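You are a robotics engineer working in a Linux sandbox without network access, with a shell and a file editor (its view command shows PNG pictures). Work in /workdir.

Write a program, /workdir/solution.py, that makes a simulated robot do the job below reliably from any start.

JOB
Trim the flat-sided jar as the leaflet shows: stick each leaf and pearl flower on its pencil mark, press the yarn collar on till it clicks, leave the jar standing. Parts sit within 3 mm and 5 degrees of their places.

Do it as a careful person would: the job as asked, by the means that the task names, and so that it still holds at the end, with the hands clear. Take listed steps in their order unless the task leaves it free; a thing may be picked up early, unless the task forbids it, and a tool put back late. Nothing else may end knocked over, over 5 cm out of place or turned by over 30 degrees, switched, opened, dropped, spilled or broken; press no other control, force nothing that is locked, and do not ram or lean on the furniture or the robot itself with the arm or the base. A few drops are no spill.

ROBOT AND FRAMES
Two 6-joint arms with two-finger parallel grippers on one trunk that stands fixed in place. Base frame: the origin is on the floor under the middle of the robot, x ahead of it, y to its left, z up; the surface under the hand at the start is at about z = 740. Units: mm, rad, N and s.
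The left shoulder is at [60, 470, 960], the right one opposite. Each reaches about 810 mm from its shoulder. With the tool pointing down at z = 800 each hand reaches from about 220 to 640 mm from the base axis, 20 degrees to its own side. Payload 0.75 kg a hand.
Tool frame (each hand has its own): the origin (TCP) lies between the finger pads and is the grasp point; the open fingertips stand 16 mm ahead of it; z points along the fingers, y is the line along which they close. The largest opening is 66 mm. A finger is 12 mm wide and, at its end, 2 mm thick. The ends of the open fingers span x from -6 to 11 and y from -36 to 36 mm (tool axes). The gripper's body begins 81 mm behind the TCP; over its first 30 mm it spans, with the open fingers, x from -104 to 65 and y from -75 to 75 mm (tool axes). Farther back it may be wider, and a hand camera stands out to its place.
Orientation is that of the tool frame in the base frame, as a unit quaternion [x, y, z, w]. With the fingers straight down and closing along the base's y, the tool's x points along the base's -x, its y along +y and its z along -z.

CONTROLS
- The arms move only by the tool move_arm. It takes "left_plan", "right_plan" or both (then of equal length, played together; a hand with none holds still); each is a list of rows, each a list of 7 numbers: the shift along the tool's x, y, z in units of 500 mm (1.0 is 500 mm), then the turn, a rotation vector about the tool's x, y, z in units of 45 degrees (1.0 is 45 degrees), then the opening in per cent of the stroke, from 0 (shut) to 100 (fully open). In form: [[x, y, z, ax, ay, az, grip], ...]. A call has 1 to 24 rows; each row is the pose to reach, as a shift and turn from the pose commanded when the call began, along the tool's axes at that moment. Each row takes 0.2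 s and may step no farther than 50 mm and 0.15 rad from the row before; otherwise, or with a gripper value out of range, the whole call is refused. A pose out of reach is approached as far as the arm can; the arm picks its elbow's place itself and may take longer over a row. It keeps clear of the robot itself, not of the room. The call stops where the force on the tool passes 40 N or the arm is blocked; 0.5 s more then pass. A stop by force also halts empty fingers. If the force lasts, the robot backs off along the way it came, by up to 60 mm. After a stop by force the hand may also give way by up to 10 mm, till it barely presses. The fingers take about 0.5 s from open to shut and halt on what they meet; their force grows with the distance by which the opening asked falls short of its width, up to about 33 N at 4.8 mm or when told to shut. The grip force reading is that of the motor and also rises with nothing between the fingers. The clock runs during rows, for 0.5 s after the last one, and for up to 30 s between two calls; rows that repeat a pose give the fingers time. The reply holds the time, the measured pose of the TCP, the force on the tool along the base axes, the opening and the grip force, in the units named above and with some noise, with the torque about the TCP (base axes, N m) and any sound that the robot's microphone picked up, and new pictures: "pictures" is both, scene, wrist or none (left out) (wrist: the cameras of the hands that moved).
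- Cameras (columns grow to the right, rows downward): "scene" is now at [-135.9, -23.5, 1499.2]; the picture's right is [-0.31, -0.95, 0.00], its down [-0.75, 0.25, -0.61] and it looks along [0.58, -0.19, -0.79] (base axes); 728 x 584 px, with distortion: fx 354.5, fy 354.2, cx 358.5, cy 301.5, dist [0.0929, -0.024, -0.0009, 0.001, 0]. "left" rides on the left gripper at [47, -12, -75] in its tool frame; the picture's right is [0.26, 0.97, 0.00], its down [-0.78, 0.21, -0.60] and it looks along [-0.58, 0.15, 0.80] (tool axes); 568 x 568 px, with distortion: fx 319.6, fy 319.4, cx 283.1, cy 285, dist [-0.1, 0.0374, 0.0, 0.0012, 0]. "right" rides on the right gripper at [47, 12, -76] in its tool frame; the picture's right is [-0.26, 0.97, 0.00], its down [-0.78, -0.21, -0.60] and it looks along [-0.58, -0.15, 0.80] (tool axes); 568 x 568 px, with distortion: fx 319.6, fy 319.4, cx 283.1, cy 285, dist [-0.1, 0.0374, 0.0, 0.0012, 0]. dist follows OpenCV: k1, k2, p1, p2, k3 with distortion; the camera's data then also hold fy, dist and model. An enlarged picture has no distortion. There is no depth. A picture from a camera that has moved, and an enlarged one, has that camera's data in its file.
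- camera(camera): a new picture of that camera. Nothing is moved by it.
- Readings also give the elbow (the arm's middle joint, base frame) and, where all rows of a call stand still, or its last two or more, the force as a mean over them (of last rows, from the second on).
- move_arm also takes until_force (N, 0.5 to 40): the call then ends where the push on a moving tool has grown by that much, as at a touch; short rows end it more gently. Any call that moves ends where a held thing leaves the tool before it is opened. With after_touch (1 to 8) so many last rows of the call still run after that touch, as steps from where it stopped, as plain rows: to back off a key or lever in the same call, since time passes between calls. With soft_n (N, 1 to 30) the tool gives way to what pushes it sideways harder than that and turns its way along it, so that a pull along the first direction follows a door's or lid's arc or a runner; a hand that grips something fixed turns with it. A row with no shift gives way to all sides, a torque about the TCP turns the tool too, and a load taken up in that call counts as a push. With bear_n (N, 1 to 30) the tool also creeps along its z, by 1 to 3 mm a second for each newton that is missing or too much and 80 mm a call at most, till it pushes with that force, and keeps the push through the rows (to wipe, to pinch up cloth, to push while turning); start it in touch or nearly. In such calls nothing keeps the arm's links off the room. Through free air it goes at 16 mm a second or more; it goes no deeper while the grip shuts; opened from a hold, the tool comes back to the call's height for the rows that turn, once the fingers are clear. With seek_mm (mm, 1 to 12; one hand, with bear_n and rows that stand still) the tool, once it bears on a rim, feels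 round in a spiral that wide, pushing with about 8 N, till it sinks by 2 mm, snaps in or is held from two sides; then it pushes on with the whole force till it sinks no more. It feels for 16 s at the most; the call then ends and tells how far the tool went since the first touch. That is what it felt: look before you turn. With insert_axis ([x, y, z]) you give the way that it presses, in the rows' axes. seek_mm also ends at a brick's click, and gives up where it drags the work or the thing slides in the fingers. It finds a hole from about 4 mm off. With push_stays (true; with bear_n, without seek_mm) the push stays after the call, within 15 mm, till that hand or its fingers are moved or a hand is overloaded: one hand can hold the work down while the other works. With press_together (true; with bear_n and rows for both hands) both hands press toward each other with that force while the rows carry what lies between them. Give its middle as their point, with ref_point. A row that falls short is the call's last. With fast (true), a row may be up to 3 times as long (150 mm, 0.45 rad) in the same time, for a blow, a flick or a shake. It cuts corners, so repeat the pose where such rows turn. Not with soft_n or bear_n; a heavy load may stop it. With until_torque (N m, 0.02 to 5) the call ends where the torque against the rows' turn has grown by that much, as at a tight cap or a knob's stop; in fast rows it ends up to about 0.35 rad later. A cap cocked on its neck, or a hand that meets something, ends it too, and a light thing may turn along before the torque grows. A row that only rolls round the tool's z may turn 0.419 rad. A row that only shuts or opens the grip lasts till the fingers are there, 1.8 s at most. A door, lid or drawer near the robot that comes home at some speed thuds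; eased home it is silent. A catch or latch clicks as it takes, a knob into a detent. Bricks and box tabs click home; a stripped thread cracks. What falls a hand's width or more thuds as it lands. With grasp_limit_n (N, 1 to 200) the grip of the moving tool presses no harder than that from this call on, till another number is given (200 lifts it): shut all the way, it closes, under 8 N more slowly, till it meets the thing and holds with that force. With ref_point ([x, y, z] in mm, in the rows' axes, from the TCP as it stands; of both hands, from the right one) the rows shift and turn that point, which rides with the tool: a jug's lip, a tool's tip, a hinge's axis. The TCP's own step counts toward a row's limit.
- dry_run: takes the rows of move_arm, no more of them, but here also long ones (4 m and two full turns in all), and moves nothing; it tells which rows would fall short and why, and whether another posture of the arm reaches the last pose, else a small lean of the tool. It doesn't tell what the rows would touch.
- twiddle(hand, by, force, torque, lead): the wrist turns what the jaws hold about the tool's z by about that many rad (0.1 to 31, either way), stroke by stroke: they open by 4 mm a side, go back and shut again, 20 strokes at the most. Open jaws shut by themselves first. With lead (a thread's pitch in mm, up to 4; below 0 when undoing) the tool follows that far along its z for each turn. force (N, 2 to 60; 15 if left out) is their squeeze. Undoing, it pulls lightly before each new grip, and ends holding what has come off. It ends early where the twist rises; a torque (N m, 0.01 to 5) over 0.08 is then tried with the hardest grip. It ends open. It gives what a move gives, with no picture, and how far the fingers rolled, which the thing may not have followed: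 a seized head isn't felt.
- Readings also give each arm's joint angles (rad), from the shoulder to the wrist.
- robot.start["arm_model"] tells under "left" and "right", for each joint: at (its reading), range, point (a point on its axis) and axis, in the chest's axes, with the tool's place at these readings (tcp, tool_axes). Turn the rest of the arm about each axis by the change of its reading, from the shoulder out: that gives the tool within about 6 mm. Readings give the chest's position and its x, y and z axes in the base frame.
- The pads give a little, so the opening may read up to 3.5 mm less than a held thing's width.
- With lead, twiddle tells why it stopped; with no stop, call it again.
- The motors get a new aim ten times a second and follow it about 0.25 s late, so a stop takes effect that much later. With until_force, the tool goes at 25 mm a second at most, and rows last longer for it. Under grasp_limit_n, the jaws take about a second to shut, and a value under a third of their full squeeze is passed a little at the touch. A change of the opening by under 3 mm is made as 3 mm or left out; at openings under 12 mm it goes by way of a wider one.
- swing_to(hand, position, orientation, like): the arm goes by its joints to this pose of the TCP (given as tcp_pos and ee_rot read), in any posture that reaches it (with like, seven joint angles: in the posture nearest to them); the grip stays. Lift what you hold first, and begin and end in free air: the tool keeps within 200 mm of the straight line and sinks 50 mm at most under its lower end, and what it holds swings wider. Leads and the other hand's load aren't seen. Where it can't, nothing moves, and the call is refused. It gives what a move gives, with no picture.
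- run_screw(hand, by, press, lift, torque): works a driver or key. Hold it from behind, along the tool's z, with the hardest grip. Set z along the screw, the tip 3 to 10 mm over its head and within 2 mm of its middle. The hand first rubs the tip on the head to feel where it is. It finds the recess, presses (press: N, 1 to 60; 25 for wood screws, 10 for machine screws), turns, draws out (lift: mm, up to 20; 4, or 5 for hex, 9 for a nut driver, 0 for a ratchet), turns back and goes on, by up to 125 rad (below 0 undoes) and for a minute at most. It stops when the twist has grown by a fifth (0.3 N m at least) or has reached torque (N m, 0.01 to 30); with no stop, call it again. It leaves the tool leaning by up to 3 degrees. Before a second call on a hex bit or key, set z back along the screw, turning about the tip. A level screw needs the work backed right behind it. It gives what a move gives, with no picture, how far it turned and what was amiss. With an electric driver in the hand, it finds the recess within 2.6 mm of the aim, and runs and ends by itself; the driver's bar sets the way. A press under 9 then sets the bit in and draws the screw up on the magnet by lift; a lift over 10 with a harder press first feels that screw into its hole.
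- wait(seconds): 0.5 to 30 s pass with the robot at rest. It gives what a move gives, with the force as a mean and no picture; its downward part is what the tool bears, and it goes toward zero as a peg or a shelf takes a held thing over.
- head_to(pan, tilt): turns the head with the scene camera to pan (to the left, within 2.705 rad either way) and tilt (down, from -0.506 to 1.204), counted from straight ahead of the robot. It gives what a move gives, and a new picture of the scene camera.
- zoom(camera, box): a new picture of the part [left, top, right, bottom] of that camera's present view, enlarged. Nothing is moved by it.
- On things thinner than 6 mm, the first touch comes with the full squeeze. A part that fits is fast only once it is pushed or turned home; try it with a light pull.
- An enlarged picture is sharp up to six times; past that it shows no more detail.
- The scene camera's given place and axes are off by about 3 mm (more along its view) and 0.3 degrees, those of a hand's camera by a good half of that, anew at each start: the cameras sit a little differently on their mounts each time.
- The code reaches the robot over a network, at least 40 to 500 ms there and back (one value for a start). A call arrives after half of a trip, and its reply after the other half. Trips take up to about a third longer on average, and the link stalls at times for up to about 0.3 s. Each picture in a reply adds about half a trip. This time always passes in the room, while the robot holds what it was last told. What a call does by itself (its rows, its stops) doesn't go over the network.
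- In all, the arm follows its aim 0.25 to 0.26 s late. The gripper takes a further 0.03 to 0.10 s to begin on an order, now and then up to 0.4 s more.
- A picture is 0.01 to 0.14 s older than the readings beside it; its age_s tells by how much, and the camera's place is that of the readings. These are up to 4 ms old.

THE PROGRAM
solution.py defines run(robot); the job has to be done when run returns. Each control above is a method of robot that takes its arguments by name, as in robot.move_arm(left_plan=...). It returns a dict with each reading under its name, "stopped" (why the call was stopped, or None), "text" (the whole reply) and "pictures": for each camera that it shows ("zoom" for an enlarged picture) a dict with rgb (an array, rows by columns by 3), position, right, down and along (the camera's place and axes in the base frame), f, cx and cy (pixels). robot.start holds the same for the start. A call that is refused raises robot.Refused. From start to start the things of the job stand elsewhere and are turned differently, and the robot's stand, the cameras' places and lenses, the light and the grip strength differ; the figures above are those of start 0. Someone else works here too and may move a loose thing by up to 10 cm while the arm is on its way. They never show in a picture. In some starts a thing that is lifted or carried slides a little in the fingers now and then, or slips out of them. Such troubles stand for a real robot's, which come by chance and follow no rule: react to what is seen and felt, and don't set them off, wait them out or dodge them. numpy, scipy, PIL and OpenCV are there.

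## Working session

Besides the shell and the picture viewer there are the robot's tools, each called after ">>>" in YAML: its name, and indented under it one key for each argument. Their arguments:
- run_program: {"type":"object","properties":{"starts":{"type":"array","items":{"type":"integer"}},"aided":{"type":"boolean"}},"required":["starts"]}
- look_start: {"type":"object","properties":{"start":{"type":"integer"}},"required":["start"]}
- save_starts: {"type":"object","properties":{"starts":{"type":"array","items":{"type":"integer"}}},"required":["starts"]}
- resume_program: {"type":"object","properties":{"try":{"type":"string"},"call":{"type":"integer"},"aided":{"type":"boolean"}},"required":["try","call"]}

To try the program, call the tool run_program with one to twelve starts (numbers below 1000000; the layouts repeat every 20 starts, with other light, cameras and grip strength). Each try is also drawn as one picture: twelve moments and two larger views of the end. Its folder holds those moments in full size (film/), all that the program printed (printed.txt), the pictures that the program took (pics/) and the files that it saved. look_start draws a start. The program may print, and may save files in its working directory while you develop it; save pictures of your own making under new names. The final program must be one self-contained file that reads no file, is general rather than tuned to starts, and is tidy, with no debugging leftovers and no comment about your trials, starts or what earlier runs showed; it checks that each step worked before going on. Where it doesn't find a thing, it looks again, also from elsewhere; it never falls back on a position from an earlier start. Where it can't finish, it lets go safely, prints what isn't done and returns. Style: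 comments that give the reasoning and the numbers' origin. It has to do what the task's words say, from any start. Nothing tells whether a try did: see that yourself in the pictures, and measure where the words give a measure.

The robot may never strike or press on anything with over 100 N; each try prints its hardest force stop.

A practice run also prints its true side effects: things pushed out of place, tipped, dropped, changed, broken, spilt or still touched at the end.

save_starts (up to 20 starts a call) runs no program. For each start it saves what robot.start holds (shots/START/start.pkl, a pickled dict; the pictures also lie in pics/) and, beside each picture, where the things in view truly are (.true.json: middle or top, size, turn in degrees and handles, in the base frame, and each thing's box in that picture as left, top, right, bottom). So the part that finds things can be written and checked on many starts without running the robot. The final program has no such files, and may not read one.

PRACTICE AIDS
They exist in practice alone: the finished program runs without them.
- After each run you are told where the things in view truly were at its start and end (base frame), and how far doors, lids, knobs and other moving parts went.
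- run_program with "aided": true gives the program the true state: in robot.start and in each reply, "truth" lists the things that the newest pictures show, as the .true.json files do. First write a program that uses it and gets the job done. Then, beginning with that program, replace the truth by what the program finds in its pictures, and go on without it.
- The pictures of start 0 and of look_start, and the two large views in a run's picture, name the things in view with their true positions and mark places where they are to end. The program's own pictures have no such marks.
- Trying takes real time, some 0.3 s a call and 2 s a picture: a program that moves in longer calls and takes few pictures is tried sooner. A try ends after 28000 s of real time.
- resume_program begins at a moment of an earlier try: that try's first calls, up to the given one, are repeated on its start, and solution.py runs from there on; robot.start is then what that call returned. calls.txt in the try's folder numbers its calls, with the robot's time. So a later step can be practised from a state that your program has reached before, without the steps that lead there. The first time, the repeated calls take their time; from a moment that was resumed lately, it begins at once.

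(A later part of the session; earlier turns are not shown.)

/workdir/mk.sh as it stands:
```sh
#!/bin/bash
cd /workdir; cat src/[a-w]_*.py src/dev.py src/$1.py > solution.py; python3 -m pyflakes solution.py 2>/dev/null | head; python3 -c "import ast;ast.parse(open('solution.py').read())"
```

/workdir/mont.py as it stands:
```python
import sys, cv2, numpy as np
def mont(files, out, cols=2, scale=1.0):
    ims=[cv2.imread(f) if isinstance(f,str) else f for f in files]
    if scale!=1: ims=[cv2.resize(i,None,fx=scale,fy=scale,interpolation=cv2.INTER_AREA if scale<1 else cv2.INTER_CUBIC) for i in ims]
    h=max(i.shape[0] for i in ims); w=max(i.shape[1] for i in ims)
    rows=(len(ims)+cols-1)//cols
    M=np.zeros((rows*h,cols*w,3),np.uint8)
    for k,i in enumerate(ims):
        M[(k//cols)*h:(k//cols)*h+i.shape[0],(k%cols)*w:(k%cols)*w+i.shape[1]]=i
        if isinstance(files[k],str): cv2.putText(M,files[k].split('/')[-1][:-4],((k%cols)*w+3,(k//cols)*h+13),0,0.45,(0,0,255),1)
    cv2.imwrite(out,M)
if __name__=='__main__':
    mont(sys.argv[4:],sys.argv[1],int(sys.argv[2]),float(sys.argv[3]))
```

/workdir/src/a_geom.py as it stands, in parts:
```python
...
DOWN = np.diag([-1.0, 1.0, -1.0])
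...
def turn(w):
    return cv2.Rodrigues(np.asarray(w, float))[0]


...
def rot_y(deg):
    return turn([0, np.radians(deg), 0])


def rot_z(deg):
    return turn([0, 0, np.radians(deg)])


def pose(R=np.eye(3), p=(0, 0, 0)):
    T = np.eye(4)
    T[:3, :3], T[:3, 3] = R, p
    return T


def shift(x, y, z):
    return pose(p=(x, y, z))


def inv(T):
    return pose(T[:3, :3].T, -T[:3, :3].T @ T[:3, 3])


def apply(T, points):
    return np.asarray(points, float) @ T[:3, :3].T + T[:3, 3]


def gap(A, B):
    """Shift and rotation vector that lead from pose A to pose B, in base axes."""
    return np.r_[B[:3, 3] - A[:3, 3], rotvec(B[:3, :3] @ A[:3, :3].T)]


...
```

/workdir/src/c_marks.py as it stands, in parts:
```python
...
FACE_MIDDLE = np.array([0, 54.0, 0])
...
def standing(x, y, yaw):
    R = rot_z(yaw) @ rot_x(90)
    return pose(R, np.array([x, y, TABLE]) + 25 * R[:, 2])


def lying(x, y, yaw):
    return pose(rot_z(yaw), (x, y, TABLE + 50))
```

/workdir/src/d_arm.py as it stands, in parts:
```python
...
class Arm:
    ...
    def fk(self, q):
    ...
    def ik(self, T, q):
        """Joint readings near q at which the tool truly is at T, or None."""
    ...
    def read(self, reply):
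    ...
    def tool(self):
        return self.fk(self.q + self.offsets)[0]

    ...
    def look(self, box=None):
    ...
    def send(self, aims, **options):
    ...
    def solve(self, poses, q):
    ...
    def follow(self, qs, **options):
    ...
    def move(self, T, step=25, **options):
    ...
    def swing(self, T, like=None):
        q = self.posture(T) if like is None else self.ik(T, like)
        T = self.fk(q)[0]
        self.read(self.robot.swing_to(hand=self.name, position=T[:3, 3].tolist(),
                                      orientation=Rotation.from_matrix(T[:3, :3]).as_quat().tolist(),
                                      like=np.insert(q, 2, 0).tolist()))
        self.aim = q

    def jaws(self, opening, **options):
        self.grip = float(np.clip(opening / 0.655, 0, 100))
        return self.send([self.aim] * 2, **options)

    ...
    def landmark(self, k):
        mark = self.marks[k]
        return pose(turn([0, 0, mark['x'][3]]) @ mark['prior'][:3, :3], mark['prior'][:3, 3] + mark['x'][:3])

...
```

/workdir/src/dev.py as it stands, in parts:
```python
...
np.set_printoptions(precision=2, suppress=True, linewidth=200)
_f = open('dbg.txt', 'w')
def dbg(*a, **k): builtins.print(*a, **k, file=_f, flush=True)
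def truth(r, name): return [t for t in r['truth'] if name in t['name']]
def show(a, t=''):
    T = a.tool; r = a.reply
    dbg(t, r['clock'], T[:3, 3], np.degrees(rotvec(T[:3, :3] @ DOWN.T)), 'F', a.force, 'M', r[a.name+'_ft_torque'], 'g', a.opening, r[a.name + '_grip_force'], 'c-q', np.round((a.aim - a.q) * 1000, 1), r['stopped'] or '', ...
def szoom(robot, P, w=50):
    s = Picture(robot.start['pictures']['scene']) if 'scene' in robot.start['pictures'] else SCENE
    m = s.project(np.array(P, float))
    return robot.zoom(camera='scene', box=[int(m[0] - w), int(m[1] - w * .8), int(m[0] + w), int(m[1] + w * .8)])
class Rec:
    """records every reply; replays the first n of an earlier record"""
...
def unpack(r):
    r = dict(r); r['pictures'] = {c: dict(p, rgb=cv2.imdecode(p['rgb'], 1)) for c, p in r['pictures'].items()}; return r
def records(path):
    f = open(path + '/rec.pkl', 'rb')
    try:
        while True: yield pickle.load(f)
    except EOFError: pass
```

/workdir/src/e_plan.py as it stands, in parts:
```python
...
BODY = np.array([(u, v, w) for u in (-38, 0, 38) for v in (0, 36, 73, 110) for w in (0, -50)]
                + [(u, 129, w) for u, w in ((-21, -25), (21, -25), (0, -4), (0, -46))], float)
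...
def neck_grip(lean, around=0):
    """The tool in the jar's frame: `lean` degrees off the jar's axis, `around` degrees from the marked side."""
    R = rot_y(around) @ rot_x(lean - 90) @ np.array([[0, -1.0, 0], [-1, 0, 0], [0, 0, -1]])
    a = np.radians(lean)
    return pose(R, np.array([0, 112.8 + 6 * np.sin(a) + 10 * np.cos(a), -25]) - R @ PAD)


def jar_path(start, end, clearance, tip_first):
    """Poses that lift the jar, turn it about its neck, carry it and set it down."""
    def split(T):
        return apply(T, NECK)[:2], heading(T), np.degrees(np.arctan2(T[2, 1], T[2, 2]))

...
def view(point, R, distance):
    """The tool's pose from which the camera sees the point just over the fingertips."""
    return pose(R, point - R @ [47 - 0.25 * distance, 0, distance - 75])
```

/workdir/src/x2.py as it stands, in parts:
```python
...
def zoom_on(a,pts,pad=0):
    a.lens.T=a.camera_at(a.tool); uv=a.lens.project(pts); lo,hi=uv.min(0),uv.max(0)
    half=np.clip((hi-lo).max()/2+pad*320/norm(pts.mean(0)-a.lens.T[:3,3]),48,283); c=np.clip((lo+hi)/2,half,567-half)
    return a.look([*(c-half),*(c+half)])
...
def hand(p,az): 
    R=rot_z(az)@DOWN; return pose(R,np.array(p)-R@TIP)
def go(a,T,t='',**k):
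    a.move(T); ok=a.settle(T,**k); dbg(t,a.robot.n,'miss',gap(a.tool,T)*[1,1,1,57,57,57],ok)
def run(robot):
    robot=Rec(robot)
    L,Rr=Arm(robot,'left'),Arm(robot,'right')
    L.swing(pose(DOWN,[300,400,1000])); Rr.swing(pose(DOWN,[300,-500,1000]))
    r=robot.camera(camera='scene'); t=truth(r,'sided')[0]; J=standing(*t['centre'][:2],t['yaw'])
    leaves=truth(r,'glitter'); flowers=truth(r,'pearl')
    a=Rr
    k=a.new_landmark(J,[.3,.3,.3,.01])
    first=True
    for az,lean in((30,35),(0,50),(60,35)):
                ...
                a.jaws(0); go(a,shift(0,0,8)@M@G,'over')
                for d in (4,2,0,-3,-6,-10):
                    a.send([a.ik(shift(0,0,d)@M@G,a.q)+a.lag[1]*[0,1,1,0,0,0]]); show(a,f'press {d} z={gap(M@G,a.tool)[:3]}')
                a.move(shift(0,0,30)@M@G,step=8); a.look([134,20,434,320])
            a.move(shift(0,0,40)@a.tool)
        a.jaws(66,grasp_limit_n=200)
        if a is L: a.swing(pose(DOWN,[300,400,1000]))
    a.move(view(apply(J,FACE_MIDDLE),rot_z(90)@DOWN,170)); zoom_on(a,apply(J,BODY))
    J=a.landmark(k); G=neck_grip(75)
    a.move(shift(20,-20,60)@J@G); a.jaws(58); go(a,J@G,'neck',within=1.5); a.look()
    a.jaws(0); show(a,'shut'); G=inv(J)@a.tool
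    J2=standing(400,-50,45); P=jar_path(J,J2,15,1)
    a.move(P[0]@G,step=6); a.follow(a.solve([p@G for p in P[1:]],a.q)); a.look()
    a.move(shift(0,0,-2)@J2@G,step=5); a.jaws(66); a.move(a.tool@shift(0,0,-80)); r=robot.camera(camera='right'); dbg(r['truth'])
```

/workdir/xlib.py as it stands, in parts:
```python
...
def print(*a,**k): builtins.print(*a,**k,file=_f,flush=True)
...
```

View /workdir/pics/m.png

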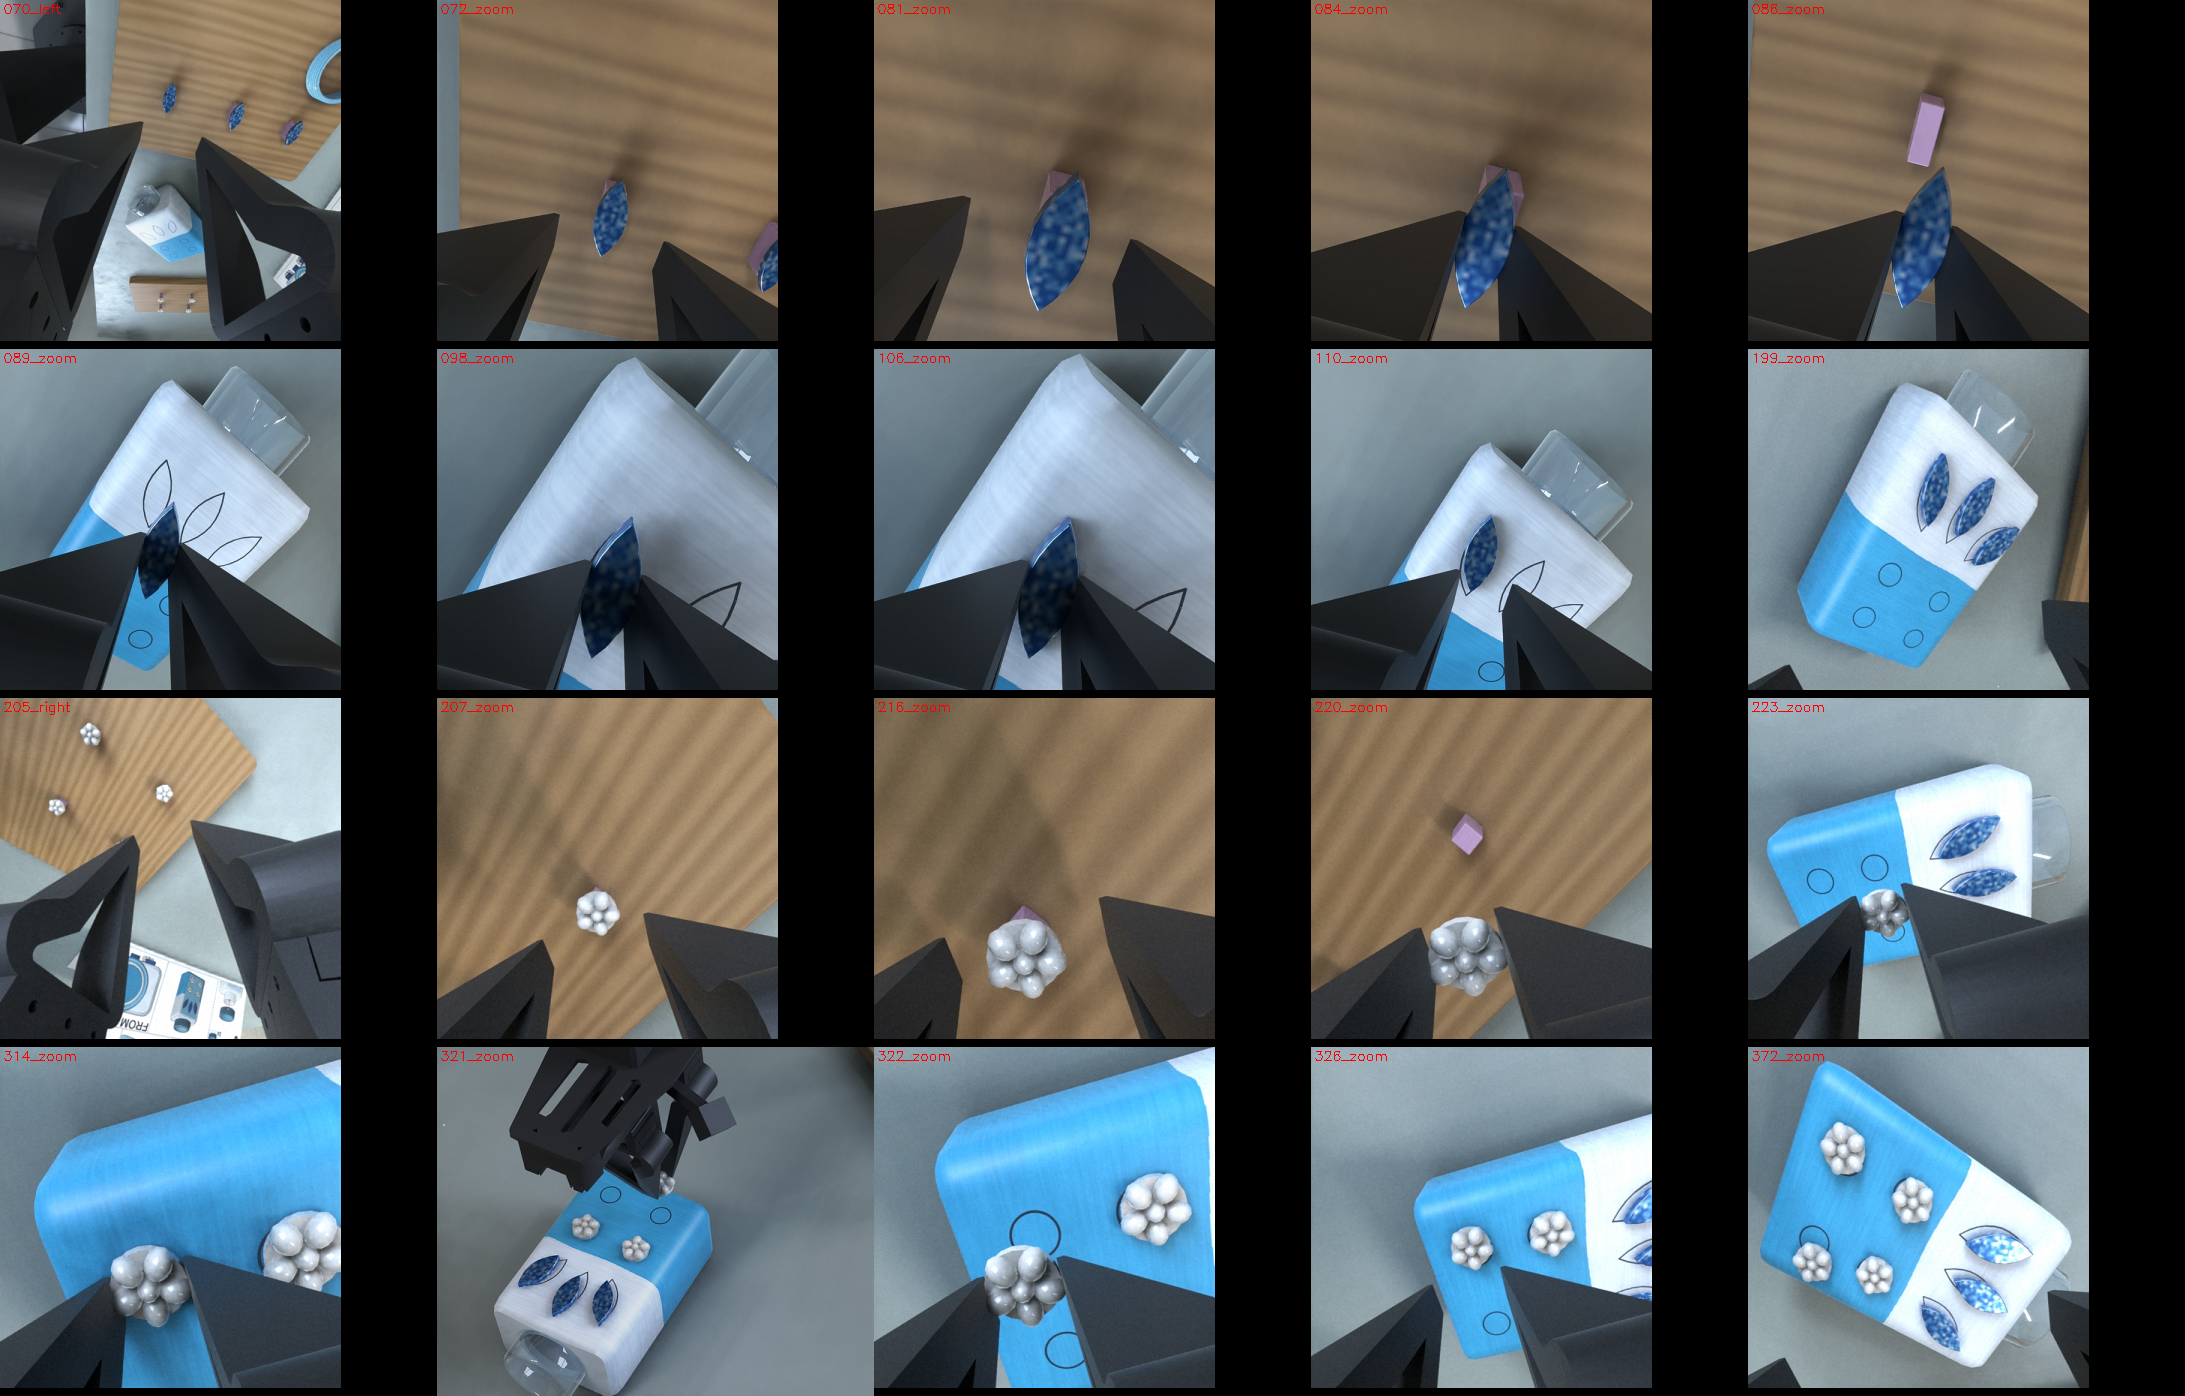

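```bash
cd /workdir
D=runs/012_start0; sed -n '1,3p;332,340p' $D/calls.txt | cut -c1-150
python3 - <<'E'
s=open('/workdir/src/x2.py').read()
s=s.replace("robot=Rec(robot)","robot=Rec(robot,'/workdir/runs/012_start0',335)")
s=s.split("    J=a.landmark(k); G=neck_grip(75)")[0]+'''    dbg('LIVE',robot.n)
    J=a.landmark(k); G=neck_grip(70)
    a.move(shift(20,-20,50)@J@G@shift(0,0,-20)); a.jaws(60);a.move(shift(0,0,30)@J@G); go(a,J@G,'neck',within=1.5,tries=3); a.look()
    a.jaws(0); show(a,'shut'); G=inv(J)@a.tool
    J2=standing(400,-60,45); P=jar_path(J,J2,18,1)
    a.move(P[0]@G,step=6); a.follow(a.solve([p@G for p in P[1:]],a.q)); r=robot.camera(camera='right'); dbg(r['truth'])
    J2=standing(340,0,45); a.move(shift(0,0,15)@J2@G)
    a.move(shift(0,0,-2)@J2@G,step=5); a.jaws(66); a.move(a.tool@shift(0,0,-80))
    a.move(view(apply(J2,FACE_MIDDLE),rot_z(125)@rot_y(-50)@DOWN,200)); zoom_on(a,apply(J2,BODY),10)
    a.move(shift(0,-50,80)@a.tool); a.swing(pose(DOWN,[300,-500,1000]))
    r=szoom(robot,apply(J2,FACE_MIDDLE)); t=truth(r,'sided')[0]; dbg('STAND',robot.n,r['truth'])
    a=L; c=np.array([467,189,763.]); 
    a.swing(hand(c+[0,0,120],-40)); a.look(); a.move(hand(c+[0,0,50],-40)); a.look(); go(a,hand(c,-40),'collar',within=1.5,tries=3); a.look()
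    a.jaws(0); show(a,'shut'); G=inv(shift(467,189,758))@a.tool; a.look(); a.move(shift(0,0,150)@a.tool); a.look()
    N=shift(t['centre'][0],t['centre'][1],869)@pose(rot_z(-15))
    a.move(shift(0,0,40)@N@G); a.look(); go(a,shift(0,0,4)@N@G,'over',within=.8,tries=4); a.look(); szoom(robot,N[:3,3],35); dbg('OVER',robot.n)
    for d in(0,-4,-8,-14,-20,-26,-32,-38,-44):
        a.send([a.ik(shift(0,0,d)@N@G,a.q)+a.lag[1]*[0,1,1,0,0,0]]); show(a,f'press {d} z={gap(N@G,a.tool)[:3]}'); dbg(a.reply['text'].split('head pan')[-1][:300])
        if a.reply['stopped']: break
    a.look(); r=szoom(robot,N[:3,3],35); dbg(truth(r,'collar'))
    a.send([a.q+a.lag.mean(0)]) if not a.reply['stopped'] else 0
    a.jaws(66); a.aim=a.q if a.reply['stopped'] else a.aim; a.move(shift(0,0,60)@a.tool); a.look(); r=szoom(robot,N[:3,3],35); dbg(truth(r,'collar'))
'''
open('/workdir/src/x3.py','w').write(s)
E
./mk.sh x3
```

```text
1 1.9 s swing_to
2 3.8 s swing_to
3 3.9 s camera
332 337.6 s move_arm
333 340.1 s move_arm
334 340.2 s zoom
335 342.9 s move_arm
336 343.9 s move_arm
337 345.1 s move_arm
338 347.1 s move_arm
339 348.1 s move_arm
340 350.2 s move_arm
```

```bash
cd /workdir; sed -i "s/012_start0',335/012_start0',334/" src/x3.py; ./mk.sh x3
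```

```text
(no output)
```

>>> resume_program:
  try: "012_start0"
  call: 334
  aided: true

```text
start 0: the program ran to its end; ended at 405 s after 57 calls; force stops 0; side effects: none; picture: runs/013_start0/film.png
truly, at the start (base frame, mm): flat-sided jar middle [455.0, -100.0, 804.0], turned -90.0 degrees; glitter leaf middle [326.0, 132.0, 772.0], turned -92.0 degrees; glitter leaf middle [391.0, 130.0, 772.0], turned -92.0 degrees; glitter leaf middle [456.0, 128.0, 772.0], turned -92.0 degrees; large pearl flower middle [409.0, -325.0, 773.0], turned -80.0 degrees; large pearl flower middle [423.0, -399.0, 773.0], turned -63.0 degrees; large pearl flower middle [483.0, -312.0, 773.0], turned -46.0 degrees; large pearl flower middle [497.0, -386.0, 773.0], turned -29.0 degrees; yarn collar middle [468.0, 189.0, 766.0], turned -77.0 degrees; leaf board middle [392.0, 165.0, 755.0], turned -92.0 degrees; jar leaflet middle [710.0, 5.0, 873.0], turned -78.0 degrees; flower board middle [462.0, -362.0, 755.0], turned -80.0 degrees
truly, at the end (base frame, mm): flat-sided jar middle [338.0, 3.0, 804.0], turned 46.0 degrees; glitter leaf middle [442.0, -145.0, 742.0], turned 134.0 degrees; glitter leaf middle [447.0, -131.0, 745.0], turned 146.0 degrees; glitter leaf middle [462.0, -62.0, 745.0], turned 117.0 degrees; large pearl flower middle [487.0, -174.0, 743.0], turned 160.0 degrees; large pearl flower middle [454.0, -164.0, 743.0], turned -111.0 degrees; large pearl flower middle [527.0, -185.0, 743.0], turned -143.0 degrees; yarn collar middle [338.0, 3.0, 860.0], turned -91.0 degrees; leaf board middle [391.0, 166.0, 755.0], turned -92.0 degrees; flower board middle [461.0, -362.0, 755.0], turned -80.0 degrees; jar leaflet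 middle [710.0, 5.0, 873.0], turned -78.0 degrees
```

```bash
cd /workdir; D=$(ls -d runs/*|tail -1); sed -n '/^LIVE/,$p' $D/dbg.txt | sed "s/ M \[[^]]*\]//; s/'size': \[[^]]*\], //g; s/'name': //g; s/'centre': //g; s/, 'foot_top_z'//g" | cut -c1-1000 ; ls $D/pics | grep png | tr '\n' ' '
```

```text
LIVE 334
neck 341 miss [ 0.86 -0.29 -1.69  0.08  0.35  0.1 ] False
shut 358.8 [317.35  -0.3  773.03] [-23.89   9.57 133.03] F [ 1.1  2.8 -0.7] g 41.6 32.9 c-q [  0.6 -39.6  -5.9  -3.9  -1.5  -3.4]  []
[{'flat-sided jar', [401.0, -62.0, 819.0], 'yaw': 45.0, 'tilt': 2: [754.0, 884.0]}, {'glitter leaf', [442.0, -145.0, 742.0], 'yaw': 134.0, 'tilt': 180: [740.0, 744.0]}, {'glitter leaf', [447.0, -131.0, 745.0], 'yaw': 146.0, 'tilt': 90: [739.0, 752.0]}, {'glitter leaf', [462.0, -62.0, 745.0], 'yaw': 117.0, 'tilt': 90: [739.0, 752.0]}, {'large pearl flower', [487.0, -174.0, 743.0], 'yaw': 160.0, 'tilt': 180: [740.0, 746.0]}, {'large pearl flower', [432.0, -70.0, 799.0], 'yaw': -136.0, 'tilt': 92: [789.0, 810.0]}, {'large pearl flower', [454.0, -164.0, 743.0], 'yaw': -111.0, 'tilt': 0: [740.0, 746.0]}, {'large pearl flower', [527.0, -185.0, 743.0], 'yaw': -143.0, 'tilt': 180: [740.0, 746.0]}, {'yarn collar', [467.0, 189.0, 766.0], 'yaw': -77.0, 'tilt': 0: [758.0, 773.0]}, {'leaf board', [391.0, 166.0, 755.0], 'yaw': -92.0, 'tilt': 0: [740.0, 770.0]}, {'jar leaflet', [710.0, 5.0, 873.0], 'yaw': -78.0, 'tilt': 0: [740.0, 1005.0]}, {'flower board', [461.0, -362.0, 755.0], 'yaw': -80.0, 'tilt
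STAND 355 [{'flat-sided jar', [338.0, 3.0, 804.0], 'yaw': 45.0, 'tilt': 0: [740.0, 869.0]}, {'glitter leaf', [442.0, -145.0, 742.0], 'yaw': 134.0, 'tilt': 180: [740.0, 744.0]}, {'glitter leaf', [447.0, -131.0, 745.0], 'yaw': 146.0, 'tilt': 90: [739.0, 752.0]}, {'glitter leaf', [462.0, -62.0, 745.0], 'yaw': 117.0, 'tilt': 90: [739.0, 752.0]}, {'large pearl flower', [487.0, -174.0, 743.0], 'yaw': 160.0, 'tilt': 180: [740.0, 746.0]}, {'large pearl flower', [369.0, -6.0, 786.0], 'yaw': -135.0, 'tilt': 90: [775.0, 796.0]}, {'large pearl flower', [454.0, -164.0, 743.0], 'yaw': -111.0, 'tilt': 0: [740.0, 746.0]}, {'large pearl flower', [527.0, -185.0, 743.0], 'yaw': -143.0, 'tilt': 180: [740.0, 746.0]}, {'yarn collar', [467.0, 189.0, 766.0], 'yaw': -77.0, 'tilt': 0: [758.0, 773.0]}, {'flower board', [461.0, -362.0, 755.0], 'yaw': -80.0, 'tilt': 0: [740.0, 770.0]}, {'leaf board', [391.0, 166.0, 755.0], 'yaw': -92.0, 'tilt': 0: [740.0, 770.0]}]
collar 361 miss [ 0.51 -0.22 -0.83 -0.11 -0.04  0.08] True
shut 383.2 [468.75 186.32 780.02] [ -0.01   0.1  -40.08] F [-2.5  1.6  0.9] g 49.3 33.0 c-q [  3.   -4.7 -14.3  -1.2  -0.4   0.9]  []
over 373 miss [-1.94  1.03 -2.52  0.68  0.3  -0.25] False
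OVER 375
press 0 z=[ 1.94 -0.9   0.69] 394.2 [340.94  -0.94 891.71] [ -0.14  -0.16 -55.09] F [-1.   2.7  0.7] g 49.3 33.2 c-q [  2.1 -13.5  -1.4   0.4   0.3   2.2]  []
, tilt: [-0.318, 0.911]
press -4 z=[ 2.3  -1.39 -0.9 ] 395.0 [341.3   -1.44 890.12] [ -0.22  -0.24 -54.93] F [ 0.  -0.3  2.4] g 49.3 33.3 c-q [  2.4 -12.9   5.8  -0.1  -5.7  -0.2]  []
, tilt: [-0.318, 0.911]
press -8 z=[ 2.48 -1.71 -2.41] 395.8 [341.48  -1.75 888.61] [ -0.26  -0.38 -54.93] F [ 2.1 -2.3  9.3] g 49.3 33.3 c-q [  2.1 -10.3   9.4   0.5  -9.5  -0.5]  []
, tilt: [-0.318, 0.911]
press -14 z=[ 1.65 -0.82 -9.59] 396.6 [340.65  -0.87 881.43] [ -0.26  -0.29 -54.92] F [0.  0.6 1.9] g 49.3 32.6 c-q [ 1.9 -6.5 -1.5 -0.2 -3.6 -0.9]  []
, tilt: [-0.318, 0.911]
press -20 z=[  2.32  -1.44 -15.6 ] 397.4 [341.32  -1.48 875.41] [ -0.23  -0.25 -54.9 ] F [0.6 0.1 2.9] g 49.3 32.5 c-q [  2.3 -11.    6.6  -0.1  -8.2  -0.7]  []
, tilt: [-0.318, 0.911]
press -26 z=[  3.63  -2.85 -15.92] 398.3 [342.63  -2.9  875.1 ] [ -0.53  -0.86 -54.89] F [ 1.5 -1.3 13.2] g 49.3 32.7 c-q [  2.7  -3.9  12.7   0.9 -10.   -0.7]  []
, tilt: [-0.318, 0.911]
press -32 z=[  4.8   -3.94 -16.15] 399.1 [343.8   -3.98 874.87] [ -0.86  -1.27 -54.86] F [ 0.8 -0.9 16. ] g 49.3 33.1 c-q [  3.9   3.   19.4  -0.2 -14.8   0.1]  []
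, tilt: [-0.318, 0.911]
press -38 z=[  5.23  -3.9  -16.66] 400.0 [344.23  -3.94 874.36] [ -0.96  -1.73 -54.97] F [-0.4  0.9 19.5] g 49.3 32.8 c-q [  3.7  14.8  16.3   2.4 -16.    1.4]  []
, tilt: [-0.318, 0.911]
heard: snap
press -44 z=[  6.43  -5.77 -16.54] 400.8 [345.43  -5.82 874.48] [ -1.36  -2.34 -54.92] F [-2.3  5.7 24.8] g 49.3 32.8 c-q [  4.   22.5  22.5   2.  -17.7   0.9]  []
, tilt: [-0.318, 0.911]
[{'yarn collar', [343.0, -3.0, 861.0], 'yaw': -91.0, 'tilt': 3: [851.0, 871.0]}]
[{'yarn collar', [338.0, 3.0, 860.0], 'yaw': -91.0, 'tilt': 0: [852.0, 868.0]}]
374_zoom.png 382_right.png 387_right.png 393_zoom.png 396_zoom.png 399_left.png 401_left.png 404_left.png 406_left.png 408_left.png 410_left.png 416_left.png 417_zoom.png 428_left.png 429_zoom.png 433_left.png 434_zoom.png 
```

```bash
cd /workdir
cat > off.py <<'E'
import glob,sys,os
for f in sorted(glob.glob('/workdir/src/[a-w]_*.py')): exec(open(f).read())
exec(open('/workdir/src/dev.py').read().replace("open('dbg.txt', 'w')","sys.stdout"))
import json,time
class R: pass
def load(n):
    r=R(); r.start=pickle.load(open(f'/workdir/shots/{n}/start.pkl','rb'))
    th={}
    for c in('scene','left','right'):
        for t in json.load(open(f'/workdir/shots/{n}/pics/000_{c}.true.json'))['things']: th[(t['name'],tuple(t['centre']))]=t
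    return r,list(th.values())
E
cat > t.py <<'E'
from off import *
recs=list(records('runs/013_start0'))
r=R(); r.start=unpack(recs[0][2]); A={h:Arm(r,h) for h in('left','right')}
D={h:[] for h in A}; C={}
for n,(name,k,rep) in enumerate(recs):
    if rep and 'heard' in rep['text']: print(n,name,[l for l in rep['text'].split('\n') if 'heard' in l],[x for x in rep if x not in recs[1][2]])
    if name=='swing_to':
        h=k['hand']; C[h]=pose(Rotation.from_quat(k['orientation']).as_matrix(),k['position'])
    elif name=='move_arm':
        h='left' if 'left_plan' in k else 'right'; row=np.array(k[h+'_plan'][-1]); C[h]=C[h]@pose(turn(row[3:6]*np.pi/4),row[:3]*500)
    else: continue
    a=A[h]; a.read(rep); c=a.ik(C[h],a.q); J=a.fk(a.q)[1]
    tau=-(J[:3].T@a.force/1000+J[3:].T@np.array(rep[h+'_ft_torque']))
    D[h].append((n,c-a.q,tau,a.q))
for h in A:
    d=np.array([x[1] for x in D[h]]); t=np.array([x[2] for x in D[h]]); q=np.array([x[3] for x in D[h]])
    print(h,len(d))
    for j in range(6):
        X=np.c_[t[:,j],np.ones(len(d))]; w=np.linalg.lstsq(X,d[:,j],rcond=None)[0]
        print(j,'kp',round(1/w[0],1),'bias',round(w[1]*1e3,1),'res',round((X@w-d[:,j]).std()*1e3,2),'sd',round(d[:,j].std()*1e3,1),'tau',np.percentile(t[:,j],[5,50,95]))
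pickle.dump(D,open('D.pkl','wb'))
for n,d,t,q in D['left'][14:32]: print(n,np.round(d*1e3,1),t,np.round(q*1e3,1))
E
python3 t.py
```

```text
383 move_arm ['heard: snap'] ["left joints allow a turn about the tool's z of", 'heard']
left 119
0 kp 526.5 bias 0.3 res 2.84 sd 2.9 tau [-0.47  0.02  0.46]
1 kp 297.8 bias -21.2 res 13.64 sd 16.6 tau [-1.29  0.09  7.97]
2 kp 250.4 bias -9.4 res 8.15 sd 10.4 tau [-1.64  0.4   4.  ]
3 kp -3749.5 bias 0.5 res 2.21 sd 2.2 tau [-0.13  0.01  0.18]
4 kp 739.9 bias -0.9 res 6.83 sd 6.9 tau [-1.52  0.1   1.5 ]
5 kp 47.2 bias 0.2 res 2.96 sd 3.0 tau [-0.03  0.    0.04]
right 173
0 kp 2357.2 bias -0.0 res 2.0 sd 2.0 tau [-0.44  0.06  0.64]
1 kp 198.3 bias -19.8 res 12.78 sd 16.2 tau [-1.4  -0.15  4.34]
2 kp 203.9 bias -6.2 res 6.2 sd 8.4 tau [-1.61  0.05  1.66]
3 kp 99.3 bias 0.4 res 3.81 sd 4.1 tau [-0.22  0.02  0.25]
4 kp 895.3 bias -1.2 res 6.05 sd 6.1 tau [-1.33  0.07  1.36]
5 kp 21.7 bias -0.4 res 4.02 sd 4.2 tau [-0.04  0.    0.04]
62 [ -3.4  -4.8 -15.2   3.8   2.1  -0.8] [-0.01 -0.25 -1.44  0.03 -0.76  0.02] [ 915.6  546.  1749.5  -21.3  850.2 -722.7]
63 [  5.1  -5.1 -17.5  -5.5   1.8   4.7] [ 0.17  0.05 -0.62  0.01 -0.48  0.  ] [ 916.2  546.4 1748.5  -20.2  840.5 -720.1]
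64 [  1.   -5.  -16.6   2.7   3.8   0.3] [ 0.28 -0.2  -0.87  0.05 -0.45 -0.02] [ 922.   546.1 1745.4  -30.8  846.6 -715.1]
65 [-0.9 -5.9 -6.8  1.2  7.   6.1] [-0.13  0.48  0.63  0.03  0.21  0.02] [ 913.2  547.  1757.1  -18.9  845.1 -726.3]
66 [  5.1 -27.  -18.9  -2.3   8.2   6.6] [ 0.31 -1.15 -0.78  0.16 -0.05  0.05] [ 912.7  546.2 1748.5  -16.7  848.1 -725.7]
67 [  2.7 -27.3 -17.7  -2.5   6.3   2.3] [ 0.11 -1.2  -0.59  0.02  0.1   0.01] [ 920.3  546.4 1745.1  -22.5  850.1 -714.2]
69 [  0.8 -25.4 -16.8   1.9   4.2  -6.8] [ 0.17 -0.29 -0.39  0.01 -0.1  -0.03] [ 922.2  544.6 1744.1  -26.9  852.2 -705.1]
71 [  1.3 -30.3 -12.2   1.5  -1.3  -2.8] [-0.06 -1.09 -0.49 -0.04  0.2  -0.01] [ 921.6  413.6 1690.4  -25.8 1044.1 -710.3]
73 [  3.1 -11.4  -1.2  -0.2  -8.2   6.9] [-0.06 -1.02 -1.58 -0.01 -1.52 -0.  ] [1082.1 1084.7  462.4  -19.7 1604.   657.7]
75 [ 3.6 -9.7 -7.9 -0.8 -0.3  1.4] [-0.02  0.65  0.7   0.    0.43  0.02] [1081.9 1102.6  584.9  -21.9 1465.2  661.7]
76 [  3.7 -32.6 -10.9   2.3  -2.3   6.7] [ 0.34 -1.13 -0.74  0.1  -0.19 -0.  ] [1081.5 1103.2  577.1  -21.3 1467.2  660.2]
77 [  4.4 -38.7  -7.3   1.8  -1.3   2.2] [0.51 0.77 2.15 0.27 2.2  0.02] [1082.7 1102.8  584.4  -18.8 1461.2  660.9]
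78 [  2.9 -44.2 -12.   -1.1  -0.5  -1. ] [ 0.44 -1.07 -0.17  0.11  0.5  -0.  ] [1083.9 1102.3  584.9  -21.6 1471.9  663.9]
79 [ -2.9 -36.9 -16.    3.9   5.3  -1.1] [-0.22  0.62  1.82 -0.05  1.87 -0.01] [1084.5 1089.4  586.8  -22.3 1456.7  668.6]
80 [ -4.6   0.2 -24.7   2.2  14.5  -5.2] [-0.21 -0.5  -1.19 -0.05 -1.17 -0.  ] [1083.2 1092.7  591.2  -17.6 1448.3  663.9]
81 [ -5.4  -7.4 -15.8   0.4   3.5  -5.8] [ 0.05 -0.88 -1.78 -0.04 -1.67 -0.02] [1083.2 1105.4  573.8  -21.7 1475.2  661.4]
83 [ -0.6 -16.1   1.4   2.5  -6.8  -0.7] [-0.29  2.4   1.23 -0.09 -0.01 -0.01] [1083.1 1108.4  577.7  -22.7 1465.3  661.5]
84 [ -0.4 -12.9   1.4   1.7  -8.9  -0.5] [-0.64  6.57  4.   -0.2   0.81  0.01] [1082.8 1107.1  580.5  -21.9 1462.6  661.3]
```

```bash
cd /workdir; D=runs/013_start0; python3 mont.py pics/m.png 4 0.75 $D/pics/{374_zoom,393_zoom,399_left,401_left,406_left,416_left,417_zoom,434_zoom}.png; python3 - <<'E'
from off import *
recs=list(records('runs/013_start0'))
for n in(47,236,245,334):
    print(n,[(t['name'][:9],t['centre'],t['yaw']) for t in recs[n][2].get('truth',[]) if 'board' not in t['name'] and 'leaflet' not in t['name']])
print(recs[383][2]['heard'],recs[383][2]['text'][-400:])
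E
```

```text
47 [('flat-side', [362.0, -44.0, 765.0], 45.0), ('glitter l', [326.0, 132.0, 772.0], -92.0), ('glitter l', [391.0, 130.0, 772.0], -92.0), ('glitter l', [456.0, 128.0, 772.0], -92.0), ('large pea', [409.0, -325.0, 773.0], -80.0), ('large pea', [423.0, -399.0, 773.0], -63.0), ('large pea', [483.0, -312.0, 773.0], -46.0), ('large pea', [497.0, -386.0, 773.0], -29.0), ('yarn coll', [468.0, 189.0, 766.0], -77.0)]
236 [('flat-side', [364.0, -47.0, 765.0], 45.0), ('glitter l', [335.0, -48.0, 792.0], -23.0), ('glitter l', [347.0, -29.0, 792.0], -44.0), ('glitter l', [368.0, -18.0, 792.0], -66.0), ('large pea', [364.0, -73.0, 793.0], -98.0), ('large pea', [388.0, -49.0, 793.0], -99.0), ('large pea', [483.0, -312.0, 773.0], -46.0), ('large pea', [496.0, -386.0, 773.0], -29.0), ('yarn coll', [467.0, 189.0, 766.0], -77.0)]
245 [('flat-side', [364.0, -47.0, 765.0], 45.0), ('glitter l', [336.0, -47.0, 792.0], -23.0), ('glitter l', [347.0, -29.0, 792.0], -44.0), ('glitter l', [368.0, -18.0, 792.0], -65.0), ('large pea', [365.0, -72.0, 793.0], -98.0), ('large pea', [388.0, -49.0, 793.0], -99.0), ('large pea', [483.0, -312.0, 773.0], -46.0), ('large pea', [496.0, -386.0, 773.0], -29.0), ('yarn coll', [467.0, 189.0, 766.0], -77.0)]
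334 [('flat-side', [364.0, -47.0, 765.0], 46.0), ('glitter l', [337.0, -46.0, 792.0], -23.0), ('glitter l', [347.0, -29.0, 792.0], -44.0), ('glitter l', [368.0, -18.0, 792.0], -65.0), ('large pea', [366.0, -71.0, 793.0], -98.0), ('large pea', [389.0, -48.0, 793.0], -98.0), ('large pea', [385.0, -93.0, 793.0], -98.0), ('large pea', [412.0, -59.0, 793.0], -99.0), ('yarn coll', [467.0, 189.0, 766.0], -77.0)]
snap orque: [0.04, -0.02, -0.03]
right_grip_width: 66.1
right_grip_force: 0.0
right_joint angles: [-0.115, -0.354, 0.0, 2.15, -0.019, 1.358, -0.093]
right_elbow: [12.0, -464.1, 1262.1]
left joints allow a turn about the tool's z of: [2.967, -2.967]
chest position: [-0.2, 0.0, 959.9]
chest axes: [[1.0, 0.0, 0.0003], [0.0, 1.0, -0.0001], [-0.0003, 0.0001, 1.0]]
head pan, tilt: [-0.318, 0.911]
heard: snap
```

View /workdir/pics/m.png

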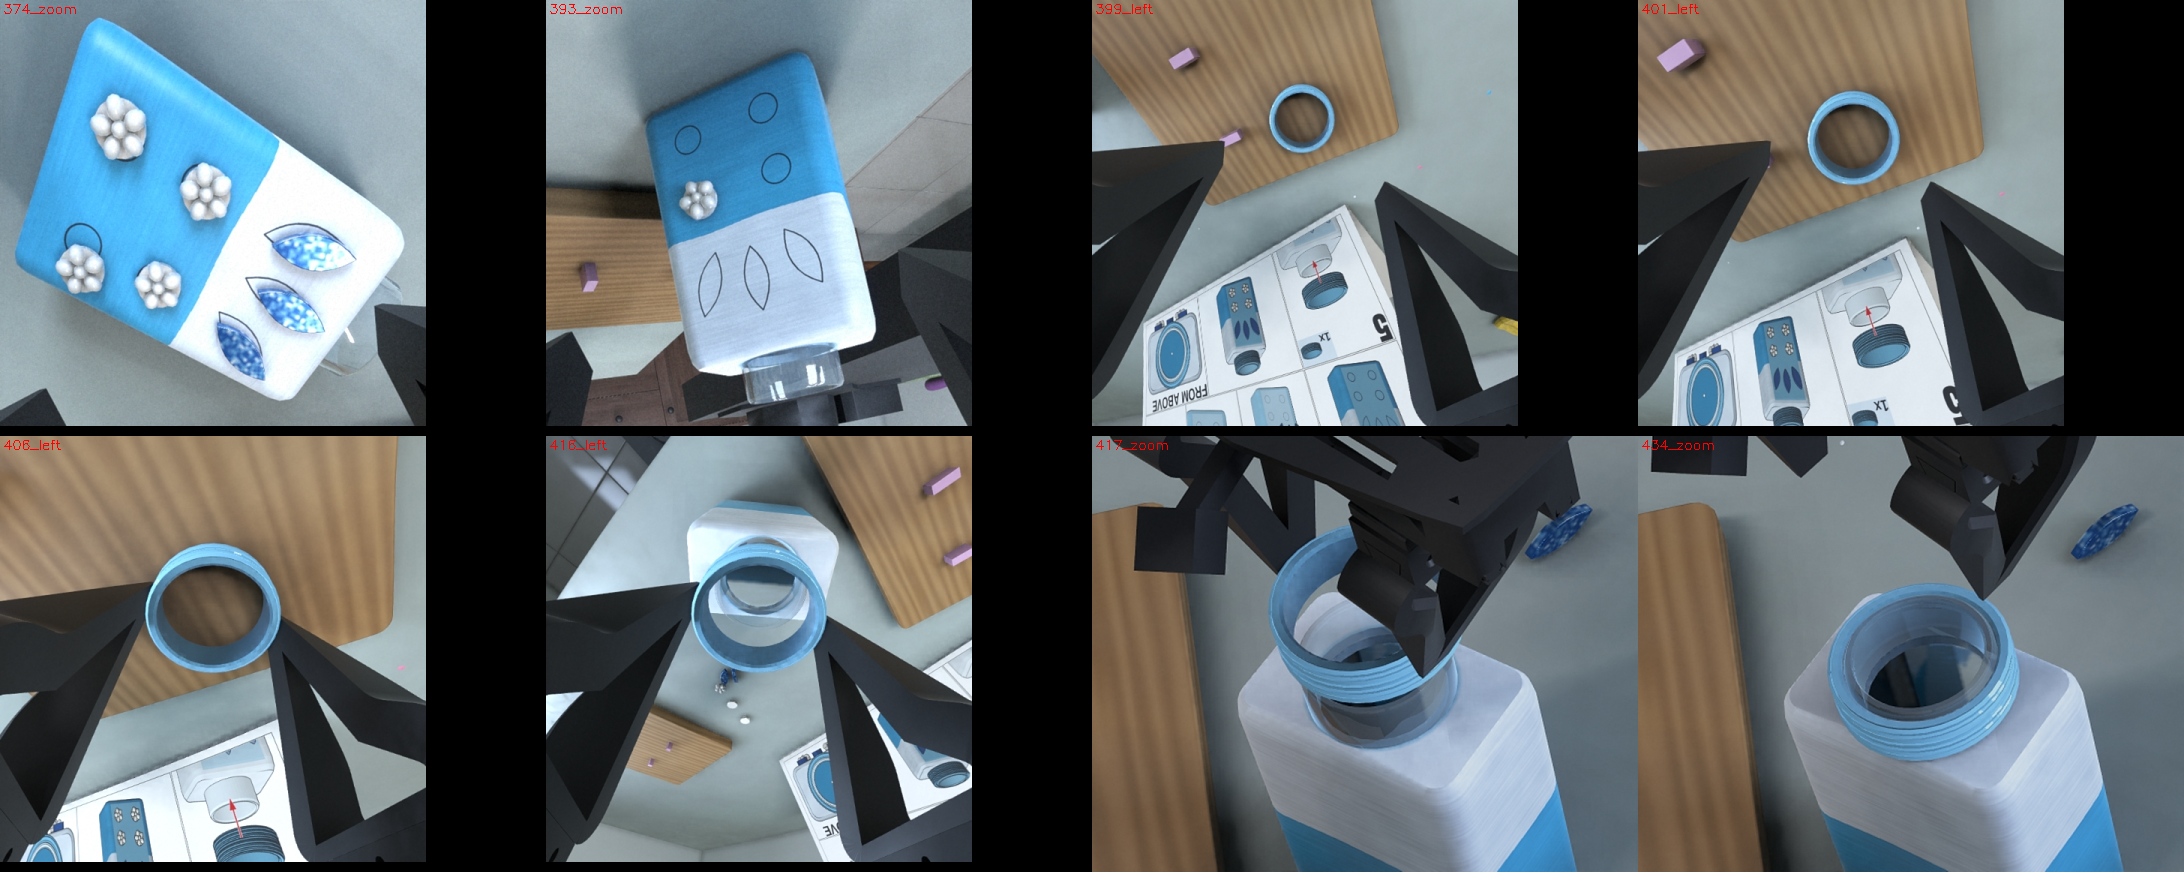

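```bash
cd /workdir
python3 - <<'E'
s=open('/workdir/src/x3.py').read()
head,tail=s.split("    dbg('LIVE',robot.n)\n")
tail=tail.split("    J2=standing(340,0,45)")[0].replace("dbg(r['truth'])","dbg([(t['name'][:9],t['centre'],t['tilt']) for t in r['truth']])").replace("J=a.landmark(k);","J=lying(364+45.6,-47-45.6,46);")
mid='''    dbg('LIVE',robot.n)
    rng=np.random.default_rng(0); D=np.array([-12,-25,-15,-15,15,-15])*1e-3; bias=np.array([2,-5,0,2,-3,2])*1e-3
    a.move(hand([350,-30,830],45))
    for i in range(14):
        T=hand(np.array([350,-30,820])+rng.uniform(-15,15,3)*[1,1,.3],45+rng.uniform(-10,10)) if i%2==0 else T
        q=a.ik(T,a.q); pre=q+bias+D+(a.lag[0]-a.lag[1])*[1,1,1,1,0,1]*.7
        a.send([(a.aim+pre)/2,pre,pre,q+bias+D*.6,q+bias+D*.25,q+bias]); dbg(i,gap(a.tool,T)*[1,1,1,57,57,57],np.round((a.aim-a.q)*1e3,1))
        bias+=.6*(q-a.q)
    a.jaws(0)
    parts=[(337,-46,794,-23,4,1),(347,-29,794,-44,8,1),(368,-18,794,-65,14,2),(366,-71,796,45,4,4),(385,-93,796,45,8,1),(412,-59,796,45,14,2)]
    for x,y,z,az,F,t in parts:
        T=hand([x,y,z],az if az>0 else az+90); a.move(shift(0,0,20)@T)
        q=a.ik(shift(0,0,-.7)@T,a.q); pre=q+bias+D+(a.lag[0]-a.lag[1])*[1,1,1,1,0,1]*.7
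        a.send([pre,pre,q+bias+D*.6,q+bias+D*.25,q+bias]); dbg('touch',gap(T,a.tool)[:3],a.force)
        Jz=-a.fk(a.q)[1][2]/1000; push=F*Jz*np.array([0,1/265,1/227,0,0,0]); base=a.aim.copy()
        a.send([base+push/2]+[base+push]*max(1,int(t/.2)-2)); dbg('press',F,t,gap(T,a.tool)[:3],a.force,a.reply.get('heard'))
        a.send([base,pre,pre]); a.move(shift(0,0,20)@T)
    r=robot.camera(camera='scene'); dbg([(t['name'][:9],t['centre'],t['yaw']) for t in r['truth']])
'''
open('/workdir/src/x4.py','w').write(head+mid+tail)
E
./mk.sh x4
```

```text
(no output)
```

>>> resume_program:
  try: "012_start0"
  call: 334
  aided: true

```text
start 0: the program crashed; ended at 436 s after 57 calls; force stops 1, the hardest at 41 N; side effects: trim jar is still touched; picture: runs/014_start0/film.png
truly, at the start (base frame, mm): flat-sided jar middle [455.0, -100.0, 804.0], turned -90.0 degrees; glitter leaf middle [326.0, 132.0, 772.0], turned -92.0 degrees; glitter leaf middle [391.0, 130.0, 772.0], turned -92.0 degrees; glitter leaf middle [456.0, 128.0, 772.0], turned -92.0 degrees; large pearl flower middle [409.0, -325.0, 773.0], turned -80.0 degrees; large pearl flower middle [423.0, -399.0, 773.0], turned -63.0 degrees; large pearl flower middle [483.0, -312.0, 773.0], turned -46.0 degrees; large pearl flower middle [497.0, -386.0, 773.0], turned -29.0 degrees; yarn collar middle [468.0, 189.0, 766.0], turned -77.0 degrees; leaf board middle [392.0, 165.0, 755.0], turned -92.0 degrees; jar leaflet middle [710.0, 5.0, 873.0], turned -78.0 degrees; flower board middle [462.0, -362.0, 755.0], turned -80.0 degrees
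truly, at the end (base frame, mm): flat-sided jar middle [380.0, -39.0, 765.0], turned 25.0 degrees; glitter leaf middle [355.0, -29.0, 792.0], turned -44.0 degrees; glitter leaf middle [370.0, -16.0, 792.0], turned -65.0 degrees; glitter leaf middle [393.0, -14.0, 792.0], turned -86.0 degrees; large pearl flower middle [373.0, -63.0, 793.0], turned -119.0 degrees; large pearl flower middle [402.0, -50.0, 793.0], turned -119.0 degrees; large pearl flower middle [383.0, -90.0, 793.0], turned -119.0 degrees; large pearl flower middle [419.0, -68.0, 793.0], turned -120.0 degrees; yarn collar middle [467.0, 189.0, 766.0], turned -77.0 degrees; leaf board middle [391.0, 166.0, 755.0], turned -92.0 degrees; flower board middle [461.0, -362.0, 755.0], turned -80.0 degrees; jar leaflet middle [710.0, 5.0, 873.0], turned -78.0 degrees
Traceback (most recent call last):
  File "solution.py", line 675, in run
    a.move(P[0]@G,step=6); a.follow(a.solve([p@G for p in P[1:]],a.q)); r=robot.camera(camera='right'); dbg([(t['name'][:9],t['centre'],t['tilt']) for t in r['truth']])
    ~~~~~~^^^^^^^^^^^^^^^
  File "solution.py", line 399, in move
    return self.follow(qs, **options)
           ~~~~~~~~~~~^^^^^^^^^^^^^^^
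  File "solution.py", line 390, in follow
    return self.send(aims, **options)
           ~~~~~~~~~^^^^^^^^^^^^^^^^^
  File "solution.py", line 368, in send
    self.read(self.robot.move_arm(**{self.name + '_plan': rows}, **options))
              ~~~~~~~~~~~~~~~~~~~^^^^^^^^^^^^^^^^^^^^^^^^^^^^^^^^^^^^^^^^^^
  File "solution.py", line 543, in call
    try: r = getattr(s.robot, name)(**k)
             ~~~~~~~~~~~~~~~~~~~~~~^^^^^
Refused: row 1 steps farther than a row can; nothing moved
```

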